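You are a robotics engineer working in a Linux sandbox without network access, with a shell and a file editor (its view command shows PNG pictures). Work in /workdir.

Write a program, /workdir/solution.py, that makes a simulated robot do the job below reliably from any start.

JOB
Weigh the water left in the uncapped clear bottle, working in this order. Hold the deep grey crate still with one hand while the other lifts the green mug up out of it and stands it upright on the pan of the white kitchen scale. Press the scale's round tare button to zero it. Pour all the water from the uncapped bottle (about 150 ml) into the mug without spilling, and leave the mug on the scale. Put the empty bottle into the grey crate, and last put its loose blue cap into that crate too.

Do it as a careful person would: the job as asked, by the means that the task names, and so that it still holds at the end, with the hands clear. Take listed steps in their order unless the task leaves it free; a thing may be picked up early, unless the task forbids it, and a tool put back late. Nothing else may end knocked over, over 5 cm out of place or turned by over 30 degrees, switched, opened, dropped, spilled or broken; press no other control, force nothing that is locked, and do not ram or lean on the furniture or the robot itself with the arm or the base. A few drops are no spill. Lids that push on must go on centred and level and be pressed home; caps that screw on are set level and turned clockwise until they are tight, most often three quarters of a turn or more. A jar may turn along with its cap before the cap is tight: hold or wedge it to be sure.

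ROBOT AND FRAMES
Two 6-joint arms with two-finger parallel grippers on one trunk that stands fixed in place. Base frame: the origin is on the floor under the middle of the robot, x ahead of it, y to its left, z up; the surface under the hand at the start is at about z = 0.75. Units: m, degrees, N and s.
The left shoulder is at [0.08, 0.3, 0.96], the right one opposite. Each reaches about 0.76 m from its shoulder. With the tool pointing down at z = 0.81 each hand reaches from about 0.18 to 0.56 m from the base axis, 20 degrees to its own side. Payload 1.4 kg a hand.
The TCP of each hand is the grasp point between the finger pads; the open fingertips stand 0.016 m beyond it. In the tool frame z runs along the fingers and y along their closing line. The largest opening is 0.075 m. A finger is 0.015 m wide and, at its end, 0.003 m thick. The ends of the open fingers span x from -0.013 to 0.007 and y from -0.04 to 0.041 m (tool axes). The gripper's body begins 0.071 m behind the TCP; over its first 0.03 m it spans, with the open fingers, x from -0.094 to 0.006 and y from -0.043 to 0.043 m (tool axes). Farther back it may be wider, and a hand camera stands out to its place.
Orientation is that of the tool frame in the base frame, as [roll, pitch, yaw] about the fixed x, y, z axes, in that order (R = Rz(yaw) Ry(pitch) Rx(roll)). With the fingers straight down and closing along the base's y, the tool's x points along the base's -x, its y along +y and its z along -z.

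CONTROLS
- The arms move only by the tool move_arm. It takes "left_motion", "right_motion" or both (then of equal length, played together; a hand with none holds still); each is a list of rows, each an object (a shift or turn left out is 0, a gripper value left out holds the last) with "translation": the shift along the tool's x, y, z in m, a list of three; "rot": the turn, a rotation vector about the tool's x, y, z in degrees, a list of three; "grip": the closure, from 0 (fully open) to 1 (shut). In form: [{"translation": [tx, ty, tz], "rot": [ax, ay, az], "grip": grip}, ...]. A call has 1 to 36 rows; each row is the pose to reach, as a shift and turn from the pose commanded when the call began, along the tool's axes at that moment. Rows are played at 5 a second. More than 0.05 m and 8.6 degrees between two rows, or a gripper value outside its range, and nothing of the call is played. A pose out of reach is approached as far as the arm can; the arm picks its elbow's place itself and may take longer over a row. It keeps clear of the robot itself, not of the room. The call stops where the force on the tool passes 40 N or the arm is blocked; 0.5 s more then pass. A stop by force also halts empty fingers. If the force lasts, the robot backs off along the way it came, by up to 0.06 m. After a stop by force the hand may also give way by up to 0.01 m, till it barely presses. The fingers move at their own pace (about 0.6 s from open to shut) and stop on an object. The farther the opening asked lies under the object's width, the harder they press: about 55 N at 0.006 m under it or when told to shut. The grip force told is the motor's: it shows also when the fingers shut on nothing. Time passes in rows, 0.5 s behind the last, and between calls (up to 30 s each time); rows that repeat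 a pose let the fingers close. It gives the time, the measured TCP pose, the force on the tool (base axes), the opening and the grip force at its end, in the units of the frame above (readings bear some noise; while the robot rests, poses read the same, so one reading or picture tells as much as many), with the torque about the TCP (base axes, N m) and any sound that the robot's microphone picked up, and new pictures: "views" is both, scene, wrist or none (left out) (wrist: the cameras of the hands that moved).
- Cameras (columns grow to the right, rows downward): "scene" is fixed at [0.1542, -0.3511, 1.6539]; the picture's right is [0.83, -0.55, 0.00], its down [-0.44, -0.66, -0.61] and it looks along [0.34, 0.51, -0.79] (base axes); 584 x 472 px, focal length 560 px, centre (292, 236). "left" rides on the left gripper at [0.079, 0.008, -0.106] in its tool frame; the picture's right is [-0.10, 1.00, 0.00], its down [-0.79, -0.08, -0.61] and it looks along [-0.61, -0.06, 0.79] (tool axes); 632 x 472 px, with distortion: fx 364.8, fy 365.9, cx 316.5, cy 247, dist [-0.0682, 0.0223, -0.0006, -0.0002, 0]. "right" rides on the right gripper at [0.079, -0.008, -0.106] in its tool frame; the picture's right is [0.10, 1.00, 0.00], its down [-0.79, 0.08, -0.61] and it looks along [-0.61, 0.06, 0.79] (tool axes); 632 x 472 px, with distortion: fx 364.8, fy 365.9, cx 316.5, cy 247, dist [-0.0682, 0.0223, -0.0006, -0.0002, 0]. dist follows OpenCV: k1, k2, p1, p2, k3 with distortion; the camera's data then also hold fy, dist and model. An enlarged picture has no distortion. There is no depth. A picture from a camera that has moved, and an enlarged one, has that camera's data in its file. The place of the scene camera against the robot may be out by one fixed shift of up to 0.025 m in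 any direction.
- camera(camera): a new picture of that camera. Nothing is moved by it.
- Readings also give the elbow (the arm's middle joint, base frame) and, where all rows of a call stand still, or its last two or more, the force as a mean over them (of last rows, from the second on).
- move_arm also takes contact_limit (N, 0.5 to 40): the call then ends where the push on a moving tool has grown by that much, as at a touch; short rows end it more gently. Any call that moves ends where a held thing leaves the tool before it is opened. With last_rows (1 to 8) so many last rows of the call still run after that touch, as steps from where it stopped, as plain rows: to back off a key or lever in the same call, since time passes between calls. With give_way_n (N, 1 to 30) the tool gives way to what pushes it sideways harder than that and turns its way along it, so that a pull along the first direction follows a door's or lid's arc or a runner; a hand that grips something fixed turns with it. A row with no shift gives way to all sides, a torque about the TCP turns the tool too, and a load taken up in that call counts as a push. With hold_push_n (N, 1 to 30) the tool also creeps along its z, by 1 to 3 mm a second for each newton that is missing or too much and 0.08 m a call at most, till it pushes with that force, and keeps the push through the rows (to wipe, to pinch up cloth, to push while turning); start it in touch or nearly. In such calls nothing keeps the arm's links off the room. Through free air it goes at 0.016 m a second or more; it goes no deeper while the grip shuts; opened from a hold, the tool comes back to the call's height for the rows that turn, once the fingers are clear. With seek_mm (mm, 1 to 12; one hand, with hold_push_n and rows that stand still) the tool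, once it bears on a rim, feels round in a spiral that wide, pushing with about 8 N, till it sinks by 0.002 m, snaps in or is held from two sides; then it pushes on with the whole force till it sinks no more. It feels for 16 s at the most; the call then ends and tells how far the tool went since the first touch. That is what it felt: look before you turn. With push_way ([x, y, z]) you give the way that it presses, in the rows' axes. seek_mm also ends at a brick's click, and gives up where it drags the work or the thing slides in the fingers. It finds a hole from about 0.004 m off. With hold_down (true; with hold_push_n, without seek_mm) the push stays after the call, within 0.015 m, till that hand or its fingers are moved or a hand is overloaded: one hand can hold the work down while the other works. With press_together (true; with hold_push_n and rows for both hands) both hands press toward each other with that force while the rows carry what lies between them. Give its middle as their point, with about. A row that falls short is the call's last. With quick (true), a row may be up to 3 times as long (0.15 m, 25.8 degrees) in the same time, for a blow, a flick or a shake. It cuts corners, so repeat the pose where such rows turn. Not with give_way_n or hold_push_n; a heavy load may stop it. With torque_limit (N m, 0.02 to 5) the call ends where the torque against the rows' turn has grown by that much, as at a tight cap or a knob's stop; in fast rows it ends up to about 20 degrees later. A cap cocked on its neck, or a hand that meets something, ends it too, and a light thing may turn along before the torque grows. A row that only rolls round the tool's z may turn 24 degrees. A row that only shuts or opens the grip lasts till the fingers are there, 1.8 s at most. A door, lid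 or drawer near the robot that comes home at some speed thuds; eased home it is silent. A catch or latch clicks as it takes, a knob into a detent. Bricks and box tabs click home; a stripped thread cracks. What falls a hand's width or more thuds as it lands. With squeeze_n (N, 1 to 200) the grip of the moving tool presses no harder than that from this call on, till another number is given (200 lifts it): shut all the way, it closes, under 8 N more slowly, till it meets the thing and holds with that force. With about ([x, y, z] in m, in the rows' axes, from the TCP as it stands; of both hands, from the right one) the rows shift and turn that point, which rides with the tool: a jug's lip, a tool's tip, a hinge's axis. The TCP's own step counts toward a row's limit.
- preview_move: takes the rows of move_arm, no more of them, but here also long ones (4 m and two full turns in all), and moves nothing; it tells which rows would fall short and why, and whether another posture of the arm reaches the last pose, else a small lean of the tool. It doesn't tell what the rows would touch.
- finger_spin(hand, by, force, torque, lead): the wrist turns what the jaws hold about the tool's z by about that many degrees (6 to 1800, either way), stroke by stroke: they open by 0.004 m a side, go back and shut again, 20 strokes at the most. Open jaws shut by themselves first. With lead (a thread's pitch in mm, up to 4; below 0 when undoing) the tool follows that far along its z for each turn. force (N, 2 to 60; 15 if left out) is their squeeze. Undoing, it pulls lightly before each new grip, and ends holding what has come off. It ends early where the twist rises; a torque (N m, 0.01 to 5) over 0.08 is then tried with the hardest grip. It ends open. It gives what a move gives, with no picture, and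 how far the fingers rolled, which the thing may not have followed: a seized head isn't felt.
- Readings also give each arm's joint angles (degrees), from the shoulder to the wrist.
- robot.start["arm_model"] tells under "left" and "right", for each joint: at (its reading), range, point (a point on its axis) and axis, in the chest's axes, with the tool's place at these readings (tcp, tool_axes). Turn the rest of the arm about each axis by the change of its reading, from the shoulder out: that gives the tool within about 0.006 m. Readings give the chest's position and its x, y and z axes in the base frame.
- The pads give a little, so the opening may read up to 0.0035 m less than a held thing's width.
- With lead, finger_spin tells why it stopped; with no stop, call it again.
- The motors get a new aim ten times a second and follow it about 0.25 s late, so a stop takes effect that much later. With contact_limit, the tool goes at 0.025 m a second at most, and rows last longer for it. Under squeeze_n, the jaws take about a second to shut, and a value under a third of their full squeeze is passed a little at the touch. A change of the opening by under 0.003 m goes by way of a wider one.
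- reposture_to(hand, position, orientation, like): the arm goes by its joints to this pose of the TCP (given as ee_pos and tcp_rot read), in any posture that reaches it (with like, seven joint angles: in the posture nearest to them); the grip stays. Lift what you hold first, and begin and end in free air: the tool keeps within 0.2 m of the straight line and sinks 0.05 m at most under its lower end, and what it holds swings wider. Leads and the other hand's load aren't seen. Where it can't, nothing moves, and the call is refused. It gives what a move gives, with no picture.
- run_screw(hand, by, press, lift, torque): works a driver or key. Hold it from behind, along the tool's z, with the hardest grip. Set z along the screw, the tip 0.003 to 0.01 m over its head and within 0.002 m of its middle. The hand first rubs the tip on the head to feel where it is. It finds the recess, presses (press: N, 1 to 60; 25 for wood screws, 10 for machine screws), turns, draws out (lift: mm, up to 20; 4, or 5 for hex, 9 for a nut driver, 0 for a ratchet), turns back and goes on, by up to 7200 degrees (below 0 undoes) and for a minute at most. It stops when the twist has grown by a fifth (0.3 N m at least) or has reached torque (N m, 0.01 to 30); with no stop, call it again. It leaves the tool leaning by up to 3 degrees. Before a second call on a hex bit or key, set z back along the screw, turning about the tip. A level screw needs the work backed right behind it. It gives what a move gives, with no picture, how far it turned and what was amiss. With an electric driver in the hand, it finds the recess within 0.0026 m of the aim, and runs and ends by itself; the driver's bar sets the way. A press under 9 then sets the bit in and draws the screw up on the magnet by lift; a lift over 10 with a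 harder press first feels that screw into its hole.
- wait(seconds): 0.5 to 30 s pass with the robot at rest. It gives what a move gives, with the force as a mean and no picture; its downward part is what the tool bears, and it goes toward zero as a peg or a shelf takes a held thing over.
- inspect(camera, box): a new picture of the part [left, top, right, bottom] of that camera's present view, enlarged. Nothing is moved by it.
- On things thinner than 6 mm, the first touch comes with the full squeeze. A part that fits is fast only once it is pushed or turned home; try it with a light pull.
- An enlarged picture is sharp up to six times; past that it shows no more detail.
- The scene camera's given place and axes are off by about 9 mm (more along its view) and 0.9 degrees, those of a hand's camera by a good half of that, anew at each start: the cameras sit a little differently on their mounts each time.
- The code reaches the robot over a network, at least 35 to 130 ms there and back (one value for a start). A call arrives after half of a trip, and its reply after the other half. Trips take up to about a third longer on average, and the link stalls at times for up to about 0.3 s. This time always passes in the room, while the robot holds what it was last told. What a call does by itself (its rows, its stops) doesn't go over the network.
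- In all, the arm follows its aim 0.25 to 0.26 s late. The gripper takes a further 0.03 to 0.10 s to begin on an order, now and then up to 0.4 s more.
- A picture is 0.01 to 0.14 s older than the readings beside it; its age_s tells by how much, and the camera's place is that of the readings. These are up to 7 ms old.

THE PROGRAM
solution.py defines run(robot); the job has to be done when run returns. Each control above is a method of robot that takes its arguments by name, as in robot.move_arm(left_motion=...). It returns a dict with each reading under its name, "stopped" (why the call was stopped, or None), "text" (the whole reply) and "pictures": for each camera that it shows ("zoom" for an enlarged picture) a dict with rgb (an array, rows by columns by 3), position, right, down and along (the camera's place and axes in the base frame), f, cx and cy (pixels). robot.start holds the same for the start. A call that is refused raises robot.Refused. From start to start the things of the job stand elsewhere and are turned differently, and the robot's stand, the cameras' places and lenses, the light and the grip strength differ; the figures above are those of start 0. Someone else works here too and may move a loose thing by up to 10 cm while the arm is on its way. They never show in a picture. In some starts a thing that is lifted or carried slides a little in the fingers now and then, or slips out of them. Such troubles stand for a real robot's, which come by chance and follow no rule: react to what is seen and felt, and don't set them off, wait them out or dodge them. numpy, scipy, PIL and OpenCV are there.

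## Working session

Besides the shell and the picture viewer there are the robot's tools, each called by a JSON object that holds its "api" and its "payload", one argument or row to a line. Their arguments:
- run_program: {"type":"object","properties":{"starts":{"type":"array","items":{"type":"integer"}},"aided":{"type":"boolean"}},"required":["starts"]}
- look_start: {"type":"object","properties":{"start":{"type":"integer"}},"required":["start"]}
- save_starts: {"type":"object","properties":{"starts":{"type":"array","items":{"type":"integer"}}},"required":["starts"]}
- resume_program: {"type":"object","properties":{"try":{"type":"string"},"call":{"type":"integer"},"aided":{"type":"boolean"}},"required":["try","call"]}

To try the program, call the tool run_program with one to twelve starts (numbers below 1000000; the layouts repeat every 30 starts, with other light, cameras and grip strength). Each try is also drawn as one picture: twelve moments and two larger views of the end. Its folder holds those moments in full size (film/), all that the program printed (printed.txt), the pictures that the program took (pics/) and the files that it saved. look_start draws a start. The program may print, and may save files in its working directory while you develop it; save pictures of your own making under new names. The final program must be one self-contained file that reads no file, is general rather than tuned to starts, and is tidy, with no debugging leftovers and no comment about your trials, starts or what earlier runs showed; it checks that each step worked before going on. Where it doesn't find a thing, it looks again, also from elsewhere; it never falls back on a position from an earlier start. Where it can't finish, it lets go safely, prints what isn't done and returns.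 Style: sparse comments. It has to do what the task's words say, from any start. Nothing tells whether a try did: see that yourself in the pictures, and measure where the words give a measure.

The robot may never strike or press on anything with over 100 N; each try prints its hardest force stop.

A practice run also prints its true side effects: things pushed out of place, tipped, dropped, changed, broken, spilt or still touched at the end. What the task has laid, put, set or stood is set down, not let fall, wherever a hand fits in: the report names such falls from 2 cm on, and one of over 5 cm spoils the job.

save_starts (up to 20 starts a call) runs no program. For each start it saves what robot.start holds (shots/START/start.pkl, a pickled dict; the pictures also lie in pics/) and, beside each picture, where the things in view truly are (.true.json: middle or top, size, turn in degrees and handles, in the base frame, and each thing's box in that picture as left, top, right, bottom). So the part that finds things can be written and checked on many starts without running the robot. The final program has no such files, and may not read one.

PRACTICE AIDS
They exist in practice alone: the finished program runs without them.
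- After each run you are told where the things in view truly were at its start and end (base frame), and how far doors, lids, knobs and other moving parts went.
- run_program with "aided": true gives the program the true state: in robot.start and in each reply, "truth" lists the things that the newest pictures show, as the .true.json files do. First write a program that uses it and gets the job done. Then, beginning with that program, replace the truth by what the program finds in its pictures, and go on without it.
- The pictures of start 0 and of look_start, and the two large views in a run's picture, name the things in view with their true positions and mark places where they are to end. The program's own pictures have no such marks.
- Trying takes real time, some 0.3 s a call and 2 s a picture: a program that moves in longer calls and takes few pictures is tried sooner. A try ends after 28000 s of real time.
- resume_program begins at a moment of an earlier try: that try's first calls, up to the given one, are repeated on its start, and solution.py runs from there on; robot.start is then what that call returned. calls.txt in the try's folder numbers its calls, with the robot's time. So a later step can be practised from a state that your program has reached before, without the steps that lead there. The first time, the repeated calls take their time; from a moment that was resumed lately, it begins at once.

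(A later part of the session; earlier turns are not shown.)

```bash
cd /workdir; cat src/c_find.py
```

```text
# ---------------------------------------------------------------- finding things
# A model lists pairs of points on a thing, the first of which shows more of a layer than the second by about
# the given contrast; under a negative contrast they differ either way.
# Round things are given with x toward the camera; side is the angle from there to their outline.

def arc(radius, height, angles):
    return vec(radius * cos(angles), radius * sin(angles), height)


def rectangle(centre, half, count):
    """Points on the sides of a level rectangle and the outward directions there."""
    along, side = grid(np.linspace(-0.75, 0.75, count), np.arange(0, 360, 90))
    outward = arc(1, 0, side)
    return centre + (outward + arc(along, 0, side + 90)) * [*half, 0], outward


def across(points, direction, gap):
    return points + gap * direction, points - gap * direction


def flanks(radius, heights, side, gap):
    """Pairs just inside and just outside a round thing's outline."""
    angle, index = grid((-side, side), np.arange(len(heights)))
    radius = np.broadcast_to(radius, len(heights))[index]
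    return arc(radius - gap, heights[index], angle), arc(radius + gap, heights[index], angle)


NEAR, FAR, ROUND = np.linspace(-60, 60, 8), np.linspace(120, 240, 8), np.arange(0, 360, 30)


def crate_model(gap, side):
    holes = vec(*grid(*[(np.arange(n) - (n - 1) / 2) * pitch for n, pitch in zip(HOLE_COUNT, HOLE_PITCH)]), CRATE_FLOOR)
    inward = arc(1, 0, np.r_[0:40, 2:42] * 90)
    rim, outward = rectangle(UP * CRATE_HEIGHT, CRATE_HALF - CRATE_WALL, 8)
    return [("warm", 0.1, *across(np.r_[holes, holes] - inward * HOLE_SIZE / 2, inward, gap)),
            ("light", 0.3, rim + outward * min(gap, 0.005), rim - outward * gap - UP * gap)]


def scale_model(gap, side):
    return [("light", 0.2, *across(*rectangle(DISPLAY, DISPLAY_HALF, 4), gap)),
            ("light", 0.5, *across(BUTTON + arc(BUTTON_RADIUS, 0, ROUND), arc(1, 0, ROUND), min(gap, 0.005))),
            ("warm", 0.1, *across(*rectangle(UP * SCALE_HEIGHT, SCALE_HALF, 4), gap))]


def mug_model(gap, side):
    lip = MUG_RADIUS - 0.0022
    return [("green", 0.25, *flanks(MUG_RADIUS, np.linspace(0.012, 0.085, 8), side, gap)),
            ("green", 0.25, arc(MUG_RADIUS, MUG_HEIGHT - 0.002 - gap, NEAR), arc(MUG_RADIUS - gap, MUG_HEIGHT, NEAR)),
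            ("green", 0.25, arc(MUG_RADIUS, gap + 0.002, NEAR), arc(MUG_RADIUS + gap, 0, NEAR)),
            ("light", 0.3, arc(lip, MUG_HEIGHT, ROUND), arc(lip + 0.002 + gap, MUG_HEIGHT, ROUND)),
            ("light", 0.3, arc(lip, MUG_HEIGHT, ROUND), arc(lip - 0.002 - gap, MUG_HEIGHT, ROUND))]


def handle_model(gap, side):
    angle, flank = grid(np.linspace(-65, 65, 9), (-1, 1))
    bow = vec(MUG_RADIUS + 0.033 * cos(angle), 0, 0.052 + 0.03 * sin(angle))
    return [("green", 0.25, bow, bow + vec(0, flank * 0.014, 0)), ("green", 0.25, bow, bow + vec(0.014 * cos(angle), 0, 0))]


def bottle_model(gap, side):
    label, rest = np.linspace(LABEL_FOOT + 0.004, LABEL_TOP - 0.004, 8), np.r_[0.015, 0.03, 0.045, 0.125, 0.14]
    return [("light", 0.3, *flanks(BOTTLE_RADIUS, label, side, gap)[::-1]),
            ("light", 0.3, *flanks(BOTTLE_RADIUS, rest, side, gap)[::-1]),
            ("light", 0.3, *across(arc(BOTTLE_RADIUS, LABEL_FOOT, NEAR), -UP, gap)),
            ("light", 0.3, *across(arc(BOTTLE_RADIUS, LABEL_TOP, FAR), UP, gap)),
            ("light", 0.3, *flanks(NECK_RADIUS + 0.001, np.linspace(NECK_RING, BOTTLE_HEIGHT - 0.002, 3), side, gap)[::-1]),
            ("blue", 0.2, arc(NECK_RADIUS + 0.001, NECK_RING, NEAR), arc(NECK_RADIUS + 0.003 + gap, NECK_RING - gap, NEAR))]


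def neck_model(gap, side):
    radius, heights = NECK_RADIUS + 0.001, NECK_RING + np.array([-0.001, 0.0, 0.001])
    blue = arc(radius, NECK_RING, NEAR)
    return [("blue", 0.2, blue, blue + UP * (0.003 + gap)), ("blue", 0.2, blue, blue - UP * (0.002 + gap)),
            ("blue", 0.2, flanks(radius, heights, side, 0.001)[0], flanks(radius + 0.001, heights, side, gap)[1])]


def label_model(gap, side):
    band, line = arc(BOTTLE_RADIUS, LABEL_FOOT + 0.002, NEAR), arc(BOTTLE_RADIUS, LABEL_TOP, NEAR)
    outline = flanks(BOTTLE_RADIUS, np.linspace(LABEL_FOOT + 0.008, LABEL_TOP - 0.004, 6), side, gap)
    return [("blue", 0.3, band, band + UP * (0.002 + gap)), ("blue", 0.3, band, band - UP * (0.002 + gap)),
            ("warm", 0.3, line - UP * (0.001 + gap), line), ("light", 0.3, line - UP * (0.001 + gap), line),
            ("light", -0.2, *outline), ("lime", -0.2, *outline), *neck_model(gap, side)]


def cap_model(gap, side):
    top, wide = CAP_HEIGHT - 0.0015, np.linspace(100, 260, 12)
    return [("light", 0.5, *flanks(CAP_RADIUS, np.array([0.003, 0.008]), side, gap)[::-1]),
            ("light", 0.5, arc(CAP_RADIUS + gap, 0, NEAR), arc(CAP_RADIUS, gap, NEAR)),
            ("blue", 0.4, *across(arc(CAP_RADIUS - 0.0012, top, wide), -arc(1, 0, wide), gap)),
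            ("blue", 0.4, arc(0.006, top, NEAR), arc(CAP_RADIUS + 0.004 + gap, 0, NEAR))]


@dataclass
class Kind:
    model: callable
    radius: float
    step: float
    least: float
    pivot: np.ndarray
    yaws: tuple = (0,)


def likeness(model, radius, view, pos, rot, gap):
    """For a batch of poses, from -1 to 1: how well the view agrees with the model; hidden pairs count as 0."""
    side = 90
    if radius:
        eye = apply(transposed(rot), view.camera.pos - pos)
        rot = rot @ about("z", bearing(eye))
        side = np.degrees(np.arccos(min(radius / np.median(norm(eye[:, :2])), 0.9)))
    origin, axes = np.float32(view.camera.local(pos)), np.float32(view.camera.rot.T @ rot)
    agreement = []
    for layer, contrast, *pair in model(gap, side):
        more, less = (view.sample(layer, origin[:, None] + np.float32(points) @ transposed(axes)) for points in pair)
        step = np.tanh((more - less) / contrast)
        agreement.append(np.nan_to_num(step if contrast > 0 else 1.5 * abs(step) - 0.5))
    return np.hstack(agreement).mean(1)


def best_pose(kind, views, pos, rot, gap):
    """The best of a batch of poses, scored by the view that agrees second best, and its index."""
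    rot = np.broadcast_to(rot, (len(pos), 3, 3))
    scores = np.array([likeness(kind.model, kind.radius, view, pos, rot, gap) for view in views])
    best = scores.sum(0).argmax()
    return Thing(pos[best], rot[best], np.sort(scores[:, best])[-2:][0]), best


def refine(kind, views, thing, shifts, turns=(), pivot=None):
    """Pattern search along the given shifts and turns (rows of vectors), in ever finer steps."""
    pivot = kind.pivot if pivot is None else pivot
    moves = np.array(list(product((0, -1, 1), repeat=len(shifts) + len(turns))))
    for size in (1, 0.5, 0.25, 0.125):
        for _ in range(8):
            rot = turn(size * moves[:, len(shifts):] @ np.reshape(turns, (-1, 3))) @ thing.rot
            pos = thing.at(pivot) + size * moves[:, :len(shifts)] @ shifts - rot @ pivot
            thing, best = best_pose(kind, views, pos, rot, max(norm(shifts[0]) * size, 0.0015))
            if best == 0:
                break
    return thing


def search(kind, views, guess, reach, floor):
    """The best place for an upright thing within reach of a guess; floor gives the height of what it stands on."""
    x, y, yaw = grid(*[np.arange(-reach, reach, kind.step * 1.2)] * 2, kind.yaws)
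    rot = about("z", guess.yaw + yaw)
    pos = guess.pos + vec(x, y, 0) + kind.pivot - rot @ kind.pivot
    pos[:, 2] = floor(pos)
    found = [best_pose(kind, views, pos[i:i + 8000], rot[i:i + 8000], kind.step)[0] for i in range(0, len(pos), 8000)]
    thing = best_pose(kind, views, np.array([t.pos for t in found]), np.array([t.rot for t in found]), kind.step)[0]
    return refine(kind, views, thing, np.eye(3)[:2] * kind.step, [] if kind.radius else [UP * 2])


def nearby(kind, view, thing):
    """The best match close to where a thing should show, across the line of sight."""
    sight = unit(thing.at(kind.pivot) - view.camera.pos)
    sideways = unit(np.cross(sight, UP))
    shifts = np.array([sideways, np.cross(sight, sideways)]) * 0.002
    found = best_pose(kind, [view], thing.pos + vec(*grid(*[np.arange(-4, 5)] * 2)) @ shifts, thing.rot, 0.002)[0]
    return refine(kind, [view], found, shifts)


def handle_yaw(mug, views):
    rot = about("z", np.arange(0, 360, 4.0))
    pos = np.tile(mug.pos, (len(rot), 1))
    return rot[sum(likeness(handle_model, 0, view, pos, rot, 0) for view in views).argmax()]


KINDS = {"crate": Kind(crate_model, 0, 0.007, 0.3, np.zeros(3), range(-16, 17, 4)),
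         "scale": Kind(scale_model, 0, 0.006, 0.35, DISPLAY, range(-30, 31, 15)),
         "mug": Kind(mug_model, MUG_RADIUS, 0.006, 0.33, UP * 0.07),
         "bottle": Kind(bottle_model, BOTTLE_RADIUS, 0.004, 0.35, UP * 0.1),
         "cap": Kind(cap_model, CAP_RADIUS, 0.006, 0.45, UP * 0.007)}
LABEL = Kind(label_model, BOTTLE_RADIUS, 0.004, 0.55, UP * 0.1)
NECK = Kind(neck_model, NECK_RADIUS, 0.004, 0.65, UP * NECK_RING)

DIGITS = np.array([[[mark == "#" for mark in part] for part in row.split()] for row in """\
.####. ..##.. .####. .####. ...##. .##### .####. ###### .####. .####.
##..## ####.. ##..## ##..## ..###. .#.... ##..## ....## ##..## ##..##
##..## ..##.. ....## ....## ..###. ##.... ##.... ...##. ##..## ##..##
##..## ..##.. ....## ...##. .#.##. #####. #####. ...##. .####. ##..##
##..## ..##.. ...##. ..###. .#.##. ##..## ##..## ..##.. .####. ##..##
##..## ..##.. ..##.. ....## #..##. ....## ##..## ..##.. ##..## .#####
##..## ..##.. .##... ....## ###### ....## ##..## .##... ##..## ....##
##..## ..##.. ##.... ##..## ...##. ##..## ##..## .##... ##..## ##..##
.####. ###### ###### .####. ...##. .####. .####. .##... .####. .####.""".splitlines()]).swapaxes(0, 1).reshape(10, -1)


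def grams_shown(view, scale):
    """The number on the scale's display, or None if it can't be read."""
    up, left = np.meshgrid(np.linspace(1, -1, 96), np.linspace(1, -1, 236), indexing="ij")
    light = view.sample("light", view.camera.local(scale.at(DISPLAY + vec(up, left, 0) * [*DISPLAY_HALF, 0])))
    if np.isnan(light).any():
        return None
    ink = cv2.morphologyEx(light, cv2.MORPH_BLACKHAT, np.ones((25, 25), np.uint8))
    dark = np.uint8(ink > 0.55 * cv2.dilate(ink, np.ones((61, 41), np.uint8)).clip(0.3))
    signs = sorted((x, y, w, h) for x, y, w, h, _ in cv2.connectedComponentsWithStats(dark)[2][1:] if h > 40 and w > 20)
    if len(signs) < 2 or signs[-1][1] < signs[-2][1] + 6 or abs(signs[0][0] + signs[-1][0] + signs[-1][2] - 236) > 24:
        return None
    number = 0
    for x, y, w, h in signs[:-1]:
        sign = cv2.resize(np.float32(dark[y:y + h, x:x + w]), (6, 9), interpolation=cv2.INTER_AREA)
        agreement = np.corrcoef(sign.ravel(), DIGITS)[0, 1:]
        if agreement.max() < 0.6 or w > h:
            return None
        number = 10 * number + int(agreement.argmax())
    return number
```

```bash
cd /workdir; cat src/d_space.py src/e_grips.py src/f_rig.py
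```

```text
# ---------------------------------------------------------------- free space

def solid(across, along):
    """Signed distance to a solid from the signed distances to its bounds in two perpendicular directions."""
    return np.hypot(np.maximum(across, 0), np.maximum(along, 0)) + np.minimum(np.maximum(across, along), 0)


def to_rectangle(p, half):
    return solid(abs(p[..., 0]) - half[0], abs(p[..., 1]) - half[1])


def inside(crate, points):
    return to_rectangle(crate.local(points), CRATE_HALF - CRATE_WALL) < 0


def to_crate(p):
    return solid(abs(to_rectangle(p, CRATE_HALF - CRATE_WALL / 2)) - CRATE_WALL / 2, p[..., 2] - CRATE_HEIGHT)


def to_scale(p):
    return solid(to_rectangle(p, SCALE_HALF), p[..., 2] - SCALE_HEIGHT)


def to_mug(p):
    handle = solid(to_rectangle(p - [0.04, 0, 0], (0.038, 0.008)), p[..., 2] - 0.088)
    return np.minimum(solid(norm(p[..., :2]) - MUG_RADIUS, p[..., 2] - MUG_HEIGHT), handle)


def bottle_radius(height):
    return np.interp(height, (SHOULDER, NECK_FOOT), (BOTTLE_RADIUS, NECK_RADIUS))


def to_bottle(p):
    return solid(norm(p[..., :2]) - bottle_radius(p[..., 2] - 0.008), p[..., 2] - BOTTLE_HEIGHT)


def to_cap(p):
    return solid(norm(p[..., :2]) - CAP_RADIUS, p[..., 2] - CAP_HEIGHT)


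def ring(radius, height, count):
    angles = np.arange(count) * 360 / count
    return vec(radius * cos(angles), radius * sin(angles), height)


def balls(centres, radius):
    return np.c_[centres, np.broadcast_to(radius, len(centres))]


DISTANCE = {"crate": to_crate, "scale": to_scale, "mug": to_mug, "bottle": to_bottle, "cap": to_cap}
LOAD_BALLS = {
    "mug": np.r_[balls(ring(0.03, 0.01, 6), 0.012), [(0, 0, 0.05, 0.041), (0.058, 0, 0.04, 0.022), (0.058, 0, 0.068, 0.022)]],
    "bottle": np.r_[balls(ring(0.023, 0.009, 6), 0.011), balls(vec(0, 0, (0.04, 0.075, 0.11, 0.14)), 0.034),
                    [(0, 0, 0.175, 0.022), (0, 0, 0.202, 0.017)]],
    "cap": balls(ring(0.01, 0.0065, 4), 0.0075)}
FINGER_BALLS = np.array([(0.003, 0.002, 0.013, 0.003), (-0.009, 0.002, 0.013, 0.003), (0, 0.005, -0.005, 0.007),
                         (-0.026, 0.005, -0.005, 0.007), (-0.003, 0.01, -0.028, 0.011), (-0.046, 0.01, -0.028, 0.011),
                         (-0.008, 0.016, -0.053, 0.016), (-0.044, 0.016, -0.053, 0.016), (-0.079, 0.016, -0.055, 0.016)])
HAND_BALLS = np.r_[balls(vec(*grid((-0.014, -0.074), (-0.026, 0.026)), -0.084), 0.023),
                   [(-0.044, 0, -0.115, 0.034), (-0.044, 0, -0.166, 0.038), (0.022, 0, -0.125, 0.018),
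                    (0.055, 0, -0.125, 0.016), (0.086, 0, -0.118, 0.025)]]
LINK_BALLS = [balls(vec(0, 0, (0.07, 0.13, 0.19)), 0.045),
              balls(vec((0, 0.06, 0.11, 0.155, 0.2), 0, (0, 0.05, 0.06, 0.06, 0.06)), (0.05, 0.04, 0.036, 0.036, 0.036)),
              balls(vec((0, 0.03, 0.074), 0, (0, 0.04, 0.048)), (0.042, 0.03, 0.036))]


def arm_balls(arm, q):
    """Centres and radii of balls that cover an arm, its fingers first, and what it carries."""
    finger = FINGER_BALLS + [0, arm.width / 2, 0, 0]
    hand = [finger, finger * [1, -1, 1, 1], HAND_BALLS]
    if arm.load:
        load = LOAD_BALLS[arm.grip.name]
        hand.append(balls(arm.load.at(load[:, :3]), load[:, 3]))
    parts = [np.concatenate(hand), *LINK_BALLS]
    centres = [pos[..., None, :] + part[:, :3] @ transposed(rot) for (pos, rot), part in zip(arm.frames(q), parts)]
    return np.concatenate(centres, -2), np.concatenate(parts)[:, 3]


class Space:
    """What one arm has to keep clear of: the table, the robot, and the things that stand about."""

    def __init__(self, arm, other, things, touch=()):
        """The fingers may touch what touch names. The other arm's angles may be a whole path."""
        self.arm, self.things, self.touch = arm, things, touch
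        centres, radii = arm_balls(other, np.atleast_2d(other.q))
        self.other = centres.reshape(-1, 3), np.tile(radii, len(centres)) + 0.005

    def distances(self, points):
        distances = {name: DISTANCE[name](thing.local(points)) for name, thing in self.things.items()}
        distances["floor"] = points[..., 2] - TABLE - CRATE_FLOOR * inside(self.things["crate"], points)
        distances["trunk"] = np.minimum(solid(points[..., 0] - 0.16, points[..., 2] - 0.89), norm(points[..., :2]) - 0.06)
        centres, radii = self.other
        apart = np.sqrt(abs((points ** 2).sum(-1)[..., None] - 2 * points @ centres.T + (centres ** 2).sum(1)))
        return {**distances, "arm": (apart - radii).min(-1)}

    def gaps(self, q):
        """The arm's least distance from each obstacle."""
        centres, radii = arm_balls(self.arm, q)
        distances = self.distances(centres)
        for name in distances.keys() & self.touch:
            distances[name][..., :2 * len(FINGER_BALLS)] = 1
        return (np.array(list(distances.values())) - radii).min(-1)

    def clearance(self, q):
        return self.gaps(q).min(0)

    def in_sight(self, eyes, target, name):
        """For each eye, whether nothing but the named thing comes near its line to target."""
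        distances = self.distances(np.linspace(eyes, target, 40))
        return np.min([d for key, d in distances.items() if key not in (name, "floor")], axis=(0, 1)) > 0.018

    def merit(self, places, rot):
        """For each candidate: 1 if its poses leave ample room to joints and things, down to -inf if too little."""
        q = self.arm.solve(np.array(places), rot)
        slack = self.arm.chain.slack(q).min(0)
        merit, able = np.full(len(slack), -np.inf), slack > 3
        gaps = self.gaps(q[:, able]).min(1)
        lack = np.maximum(1 - np.r_[gaps / 0.028, [slack[able] / 13]], 0)
        merit[able] = np.where(gaps.min(0) > 0.002, 1 - 2 * (lack ** 2).sum(0), -np.inf)
        return merit

    def route(self, goal, margin=0.03):
        """A smooth path of motor angles from the present ones to goal."""
        arm, start = self.arm, self.arm.q
        s = np.linspace(0, 1, 33)[:, None]
        line, bends = start + s * (goal - start), np.hstack([3 * s * (1 - s) ** 2, 3 * s ** 2 * (1 - s)])
        ends = line[[0, -1]]
        end_room, end_slack = self.clearance(ends), min(5, arm.chain.slack(ends).min())
        end_places = arm.pose(ends)[0]

        def judge(paths):
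            pos, rot = arm.pose(paths)
            wanted = np.minimum((end_room - 0.001 + 0.2 * norm(pos[..., None, :] - end_places)).min(-1), margin)
            lack = np.maximum(wanted - self.clearance(paths), 0) + np.maximum(end_slack - arm.chain.slack(paths), 0) / 200
            if arm.load:
                upright = (rot @ arm.load.rot[:, 2])[..., 2]
                lack += np.maximum(np.minimum(cos(25), upright[..., [0, -1]].min(-1, keepdims=True)) - upright, 0) / 10
            length = (norm(np.diff(paths, axis=-2)) / 200 + norm(np.diff(pos, axis=-2))).sum(-1)
            return lack.max(-1), length + 40 * lack.max(-1) + 4 * lack.sum(-1)

        if judge(line)[0] < 0.002:
            return line
        rng = np.random.default_rng(0)
        for spread in (15, 25, 40):
            mean, deviation = np.zeros((2, 6)), np.full((2, 6), spread)
            for _ in range(12):
                tries = np.r_[mean + deviation * rng.normal(size=(90, 2, 6)), [mean]]
                lack, cost = judge(line + bends @ tries)
                best = cost.argsort()[:12]
                mean, deviation = tries[best].mean(0), 0.6 * tries[best].std(0) + 0.4 * deviation
            path = line + bends @ tries[best[0]]
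            if lack[best[0]] < 0.01 and self.clearance(path).min() > min(0.008, end_room.min() - 0.002):
                return path
        raise Failure(f"the {arm.name} arm finds no free way")


# ---------------------------------------------------------------- grips
# Each function lists candidates: the TCP's offset from the thing, the tool's axes, and a cost.

def crate_rim(crate):
    corner, tilt, wall = grid(np.arange(0.05, 0.16, 0.015), np.arange(55, 81, 5), (0, 1))
    local = vec(corner * wall, corner * (1 - wall), CRATE_HEIGHT - 0.009) - [*(CRATE_HALF - CRATE_WALL / 2), 0]
    return local @ crate.rot.T, aim(crate.yaw + 90 * (1 - wall), tilt), tilt / 500


def mug_rim(mug):
    heading, tilt, side = grid(np.arange(-90, 61, 10), np.arange(25, 56, 5), (-90, 90))
    by_handle = np.maximum(70 - abs(wrap(heading + side - mug.yaw)), 0)
    return arc(MUG_RADIUS - 0.004, MUG_HEIGHT - 0.012, heading + side), aim(heading, tilt), by_handle / 30 + tilt / 500


def bottle_body(bottle):
    heading, tilt, height = grid(np.arange(-40, 111, 10), np.arange(60, 86, 5), (0.09, 0.105, 0.12))
    return arc(0.002, height, heading), aim(heading, tilt), abs(height - 0.1) * 4 + abs(tilt - 80) / 150


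def bottle_neck(bottle):
    heading, tilt = grid(np.arange(-40, 111, 10), np.arange(30, 71, 5))
    return arc(-0.004, NECK_RING, heading), aim(heading, tilt), abs(tilt - 55) / 150


def fingertip(rot):
    """From the TCP to the lowest part of the shut fingers' end."""
    corners = vec(*grid((-0.009, 0.006), (-0.002, 0.002)), 0.016) @ transposed(rot)
    weights = np.exp(-corners[..., 2:] / 0.001)
    middle = (corners * weights).sum(-2) / weights.sum(-2)
    return vec(middle[..., 0], middle[..., 1], corners[..., 2].min(-1))


def cap_sides(cap):
    heading, tilt = grid(np.arange(-110, 111, 10), np.arange(0, 46, 5))
    rot = aim(heading, tilt)
    return arc(-0.005, 0.002, heading) - fingertip(rot), rot, tilt / 100


def tare_button(scale):
    heading, tilt, roll = grid(np.arange(-110, 111, 10), np.arange(10, 61, 10), np.arange(-90, 91, 30))
    rot = aim(heading, tilt, roll)
    return scale.rot @ BUTTON - fingertip(rot), rot, tilt / 200 + abs(roll) / 600


def pouring(lip, heading, spin, tilts):
    """Poses of a bottle that is tipped toward heading with its lower lip over a point; the steeper, the lower."""
    rot = about("z", heading) @ about("y", tilts) @ about("z", spin)
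    mouth = about("z", heading) @ about("y", tilts) @ [NECK_RADIUS, 0, BOTTLE_HEIGHT]
    height = np.interp(tilts, (40, 60, 72, 90, 130), (0.115, 0.065, 0.042, 0.026, 0.022))
    return lip + arc(-0.012, height, heading) - mouth, rot


@dataclass
class Grip:
    name: str
    candidates: callable
    close_up: Kind
    opening: float
    force: float = 0
    widths: tuple = ()
    touch: tuple = ()

    def back(self, rot):
        """The way out of the grip."""
        return np.broadcast_to(UP * 0.055, rot.shape[:-1]) if self.name == "crate" else rot[..., 2] * -0.075


CRATE_RIM = Grip("crate", crate_rim, None, 0.05, 25, (0.003, 0.025))
MUG_RIM = Grip("mug", mug_rim, KINDS["mug"], 0.04, 40, (0.002, 0.02), ("mug",))
TARE = Grip("scale", tare_button, KINDS["scale"], 0.0, touch=("scale", "floor"))
BOTTLE_BODY = Grip("bottle", bottle_body, LABEL, OPENING, 30, (0.055, 0.068), ("bottle",))
BOTTLE_NECK = Grip("bottle", bottle_neck, NECK, 0.06, 25, (0.02, 0.04), ("bottle",))
CAP_SIDES = Grip("cap", cap_sides, KINDS["cap"], 0.056, 20, (0.024, 0.035), ("cap", "floor"))


# ---------------------------------------------------------------- moving

class Rig:
    """Moves the arms along paths of motor angles, making up for the friction and softness of the joints."""
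    FRICTION = np.array([0.18, 0.45, 0.35, 0.3, 0.32, 0.25])

    def __init__(self, robot):
        self.robot = robot
        self.arms = self.left, self.right = Arm("left", robot.start), Arm("right", robot.start)

    def call(self, control, **options):
        self.reply = getattr(self.robot, control)(**options)
        for arm in self.arms:
            arm.read(self.reply)
        return self.reply

    def timed(self, paths, speed):
        """The paths resampled to rows that start and end gently."""
        lengths = {}
        for arm, path in paths.items():
            pos, rot = arm.pose(path)
            steps = np.maximum(norm(np.diff(pos, axis=0)) / 0.022, norm(turn_of(transposed(rot[:-1]) @ rot[1:])) / 4.2)
            lengths[arm] = np.r_[0, np.cumsum(steps + 1e-9)]
        count = int(max(length[-1] for length in lengths.values()) / speed) + 2
        share = 0.5 - 0.5 * cos(180 * np.arange(1, count + 1) / count)
        return {arm: np.array([np.interp(share * lengths[arm][-1], lengths[arm], joint) for joint in path.T]).T
                for arm, path in paths.items()}

    def play(self, paths, speed=1.0, **options):
        """Follows the paths together and tells why the move was stopped, if it was."""
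        commands = {}
        for arm, steps in self.timed(paths, speed).items():
            commands[arm] = []
            for before, q in zip([paths[arm][0], *steps], steps):
                arm.lead = np.clip(arm.lead + 4 * (q - before), -self.FRICTION, self.FRICTION)
                commands[arm].append(q + arm.lead + arm.trim)
            commands[arm].append(commands[arm][-1])
        for first in range(0, len(steps) + 1, 36):
            for arm, angles in commands.items():
                origin = Thing(*arm.chain.forward(arm.command)[:2])
                pos, rot, _ = arm.chain.forward(np.array(angles[first:first + 36]))
                options[arm.name + "_motion"] = [{"translation": shift.tolist(), "rot": spin.tolist()}
                                                 for shift, spin in zip(origin.local(pos), turn_of(origin.rot.T @ rot))]
                arm.command = angles[first:first + 36][-1]
            reply = self.call("move_arm", **options)
            stop = reply["stopped"] or next((key for key in reply if "out of reach" in key), None)
            if stop:
                for arm in paths:
                    arm.lead, arm.command = np.zeros(6), arm.q + arm.trim
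                return stop
        return None

    def follow(self, paths, speed=1.0):
        """Follows paths through free air."""
        stop = self.play(paths, speed)
        if stop:
            raise Failure(f"a move was stopped: {stop}")
        for arm, path in paths.items():
            arm.trim = np.clip(arm.trim + 0.3 * (path[-1] - arm.q), -3, 3)

    def line(self, arm, pos, rot=None):
        start, axes = arm.pose(arm.q)
        s = np.linspace(0, 1, 13)[:, None]
        spin = np.zeros(3) if rot is None else turn_of(rot @ axes.T)
        path = arm.solve(start + s * (pos - start), turn(s * spin) @ axes)
        return path + (1 - s) * (arm.q - path[0])

    def settle(self, arm, pos, rot, within=0.0015):
        goal = arm.solve(pos, rot)
        for _ in range(4):
            now, axes = arm.pose(arm.q)
            if norm(now - pos) < within and norm(turn_of(axes.T @ rot)) < 1:
                return
            arm.trim = np.clip(arm.trim + 0.7 * (goal - arm.q), -3, 3)
            self.play({arm: np.array([arm.q, goal])})

    def fingers(self, arm, width, force=200):
        row = {"grip": float(np.clip(1 - width / OPENING, 0, 1))}
        self.call("move_arm", **{arm.name + "_motion": [row] * 3}, squeeze_n=force)

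    def look(self, arm):
        return View(self.robot.camera(camera=arm.name)["pictures"][arm.name], arm)

    def zoom(self, arm, points):
        """An enlarged picture round the points, or None if they are out of the camera's view."""
        view = View(self.robot.start["pictures"][arm.name], arm)
        pixels = view.project(points)
        low, high = pixels.min(0).astype(int), pixels.max(0).astype(int)
        if low.min() < 0 or (high >= view.rgb.shape[1::-1]).any():
            return None
        return View(self.robot.inspect(camera=arm.name, box=[*low.tolist(), *high.tolist()])["pictures"]["zoom"], arm)
```

```bash
cd /workdir; cat src/g_hands.py
```

```text
# ---------------------------------------------------------------- handling things

class Handler(Rig):
    """Keeps track of where the things stand, and looks at, picks up and sets down one of them."""
    # Poses of the left hand, mirrored for the right: x, y, z, heading, tilt, roll.
    SURVEY = [(0.41, 0.36, 1.04, -55, 33, 0), (0.34, 0.28, 1.04, 0, 15, 0), (0.23, 0.27, 1.05, -35, 27, -45),
              (0.22, 0.24, 1.04, -15, 18, -10), (0.48, 0.21, 1.06, -35, 25, -75), (0.37, 0.20, 1.05, 35, 25, 75),
              (0.41, 0.15, 1.05, -50, 28, 75), (0.25, 0.16, 1.12, -30, 30, -5), (0.32, 0.11, 1.04, 30, 28, 0),
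              (0.37, 0.08, 1.04, -15, 25, -5)]
    REST = (0.28, 0.33, 1.06, -30, 22, 0)

    def __init__(self, robot):
        super().__init__(robot)
        self.things = {}

    def lookout(self, arm, x, y, z, heading, tilt, roll):
        return arm.solve(vec(x, y * arm.side, z), aim(heading * arm.side, tilt, roll * arm.side))

    def resting(self, arm):
        return arm.but(q=self.lookout(arm, *self.REST))

    def space(self, arm, touch=(), other=None):
        things = {name: thing for name, thing in self.things.items() if not arm.load or name != arm.grip.name}
        return Space(arm, other or self.arms[arm.side > 0], things, touch)

    def travel(self, arm, goal):
        if abs(goal - arm.q).max() > 1.5:
            self.follow({arm: self.space(arm).route(goal)}, 0.8 if arm.load else 1.0)

    def rest(self, arm):
        self.travel(arm, self.resting(arm).q)

    def slide(self, arm, pos, rot=None, speed=0.5):
        self.follow({arm: self.line(arm, pos, rot)}, speed)

    def rise(self, arm):
        """A path straight up, on which the hand tilts only as far as its wrist needs."""
        pos, rot = arm.pose(arm.q)
        places = np.linspace(pos, vec(pos[0], pos[1], TABLE + 0.28), 13)
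        tilt = np.maximum(6 - arm.chain.slack(arm.solve(places, rot)), 0)
        return arm.solve(places, about("y", -tilt) @ rot)

    def survey(self):
        views = []
        for poses in zip(self.SURVEY[::-1], self.SURVEY):
            self.follow({arm: np.linspace(arm.q, self.lookout(arm, *pose), 13) for arm, pose in zip(self.arms, poses)})
            views += [self.look(arm) for arm in self.arms]
        return views

    def lift(self, pos):
        """How far a thing that stands at pos has to rise to be free."""
        return UP * np.where(inside(self.things["crate"], pos), CRATE_HEIGHT + 0.01, 0.05)[..., None]

    def floor(self, pos):
        """The height of the surface that a small thing stands on at pos."""
        on_scale = to_rectangle(self.things["scale"].local(pos), SCALE_HALF) < 0
        return TABLE + SCALE_HEIGHT * on_scale + CRATE_FLOOR * inside(self.things["crate"], pos)

    def spot(self, name, views, reach):
        """Seeks a thing in the views, around where it was last known to be."""
        kind = KINDS[name]
        found = search(kind, views, self.things[name], reach, self.floor if kind.radius else lambda pos: TABLE)
        if found.score > kind.least:
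            self.things[name] = found
        return found.score > kind.least

    def confirm(self, arm, name, kind=None):
        """Whether the hand's camera shows a thing close to where it should be."""
        kind = kind or KINDS[name]
        found = nearby(kind, self.look(arm), self.things[name])
        if found.score > kind.least:
            self.things[name] = found
        return found.score > kind.least

    def viewpoints(self, arm, name, other=None):
        """Motor angles from which the arm's camera shows a thing, the best first, each from another side."""
        heading, tilt, roll, distance = grid(np.arange(-90, 91, 15), np.arange(0, 41, 10), (-60, 0, 60), (0.34, 0.41))
        rot, target, space = aim(heading, tilt, roll), self.things[name].at(KINDS[name].pivot), self.space(arm, other=other)
        eye = target - distance[:, None] * (rot @ vec(-sin(19), 0, cos(19)))
        pos, side = eye - rot @ arm.camera.pos, bearing(eye - target)
        steepness = unit(eye - target)[:, 2]
        merit = space.merit([pos], rot) + steepness - norm(pos - arm.pose()[0]) - 2 * ~space.in_sight(eye, target, name)
        merit[pos[:, 2] < TABLE + 0.26] = -np.inf
        for _ in range(4):
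            best = merit.argmax()
            if merit[best] > -np.inf:
                yield arm.solve(pos[best], rot[best])
            merit[abs(wrap(side - side[best])) < 30] = -np.inf

    def find(self, arm, name, reach=0.13):
        """Looks at a thing from above, from ever other sides, till two views agree on it."""
        if arm.pose()[0][2] < TABLE + 0.25:
            self.follow({arm: self.rise(arm)}, 0.7)
        views = []
        for q in self.viewpoints(arm, name):
            self.travel(arm, q)
            views.append(self.look(arm))
            if len(views) > 1 and self.spot(name, views, reach):
                return
        raise Failure(f"the {name} is not to be seen")

    def grips(self, arm, grip, thing=None, other=None):
        """The candidates for a grip: poses and merits."""
        thing = thing or self.things[grip.name]
        offset, rot, cost = grip.candidates(thing)
        pos, back = thing.pos + offset, grip.back(rot)
        space = self.space(arm.but(width=grip.opening), grip.touch, other)
        space.things[grip.name] = thing
        lifted = [pos + self.lift(thing.pos)] if grip.name in LOAD_BALLS else []
        return pos, rot, space.merit([pos, pos + back / 2, pos + back, *lifted], rot) - cost

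    def choose(self, arm, grip, onward):
        """The best grip, given the merit of what follows from it."""
        pos, rot, merit = self.grips(arm, grip)
        best, most = None, -np.inf
        for i in np.argsort(-merit):
            if merit[i] + 1 <= most:
                break
            total = merit[i] + onward(pos[i], rot[i])
            if total > most:
                best, most = i, total
        if best is None:
            raise Failure(f"the {arm.name} hand has no way to the {grip.name}")
        return pos[best], rot[best]

    def approach(self, arm, grip, onward):
        """Brings the hand to the start of its way in, with the thing in fresh view, and tells the pose of the grip."""
        self.fingers(arm, grip.opening)
        steady = False
        for _ in range(4):
            pos, rot = self.choose(arm, grip, onward)
            before = self.things[grip.name].pos
            self.travel(arm, arm.solve(pos + grip.back(rot), rot))
            if not grip.close_up or self.confirm(arm, grip.name, grip.close_up) or steady:
                arm.grip = grip
                return pos + self.things[grip.name].pos - before, rot
            self.find(arm, grip.name)
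            steady = norm(self.things[grip.name].pos - before) < 0.006
        raise Failure(f"the {grip.name} does not stay in one place")

    def take(self, arm, grip, onward):
        """Closes the fingers on a thing and tells where it is in the hand."""
        pos, rot = self.approach(arm, grip, onward)
        self.settle(arm, pos + grip.back(rot), rot, 0.0025)
        self.slide(arm, pos, rot, 0.4)
        self.settle(arm, pos, rot)
        self.fingers(arm, 0, grip.force)
        if not grip.widths[0] < arm.width < grip.widths[1]:
            raise Failure(f"the fingers missed the {grip.name}")
        return self.things[grip.name].seen_from(pos, rot)

    def pick(self, arm, grip, onward):
        """Takes and lifts a thing; onward gives the merit of what follows for a place of it in the hand."""
        arm.load = self.take(arm, grip, lambda pos, rot: onward(self.things[grip.name].seen_from(pos, rot)))
        self.slide(arm, arm.pose(arm.q)[0] + self.lift(self.things.pop(grip.name).pos))
        self.check_load(arm)

    def check_load(self, arm):
        """Makes sure that the fingers still hold their thing, and measures how a bottle has slid in them."""
        if arm.width < EMPTY:
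            raise Failure(f"the {arm.grip.name} has slipped out")
        view = self.look(arm)
        if arm.grip is BOTTLE_BODY:
            pos, rot = view.hand
            bottle = arm.load.carried_to(pos, rot)
            bottle = refine(LABEL, [view], bottle, rot.T * 0.004, [rot[:, 1] * 4], bottle.local(pos))
            if bottle.score > 0.3:
                arm.load = bottle.seen_from(pos, rot)

    def let_go(self, arm):
        """Opens the fingers and backs out of the grip."""
        if arm.grip:
            grip, (pos, rot) = arm.grip, arm.pose(arm.q)
            if arm.load:
                thing = arm.load.carried_to(pos, rot)
                self.things[grip.name] = Thing(vec(*thing.pos[:2], self.floor(thing.pos)), about("z", thing.yaw))
            arm.grip = arm.load = None
            self.fingers(arm, grip.opening)
            self.play({arm: self.line(arm, pos + grip.back(rot))}, 0.5)

    def placings(self, arm, grip, held, spots, other=None):
        """The candidates for standing a held thing on one of the spots (x, y, z, cost): poses and merits."""
        index, yaw = grid(np.arange(len(spots)), np.arange(0, 360, 10))
        rot = about("z", yaw) @ held.rot.T
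        pos = spots[index, :3] - rot @ held.pos
        space = self.space(arm.but(width=grip.opening, grip=grip, load=held), grip.touch, other)
        merit = space.merit([pos + UP * 0.03, pos + self.lift(spots[index, :3])], rot)
        space.arm.load = None
        return pos, rot, merit + space.merit([pos, pos + grip.back(rot)], rot) - 1 - spots[index, 3]

    def press_down(self, arm, pos, rot, lag):
        """Lowers the hand to pos and, if need be, past it, till it lags behind its aim by that much."""
        self.slide(arm, pos + UP * 0.015, rot, 0.4)
        self.settle(arm, pos + UP * 0.015, rot, 0.002)
        steps = pos + UP * np.arange(0.015, -0.025, -0.004)[:, None]
        for above, below in zip(steps, steps[1:]):
            if self.play({arm: arm.solve(np.array([above, below]), rot)}) or arm.pose(arm.q)[0][2] - below[2] > lag:
                return
        raise Failure(f"the {arm.name} hand meets nothing where it should")

    def put(self, arm, spots):
        grip, held = arm.grip, arm.load
        pos, rot, merit = self.placings(arm, grip, held, spots)
        best = merit.argmax()
        if merit[best] == -np.inf:
            raise Failure(f"there is no room to set the {grip.name} down")
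        place = held.carried_to(pos[best], rot[best])
        self.travel(arm, arm.solve(pos[best] + self.lift(place.pos), rot[best]))
        self.check_load(arm)
        rot = place.rot @ arm.load.rot.T
        self.press_down(arm, place.pos - rot @ arm.load.pos, rot, 0.004)
        self.let_go(arm)
        if not self.confirm(arm, grip.name, grip.close_up):
            self.find(arm, grip.name)
```

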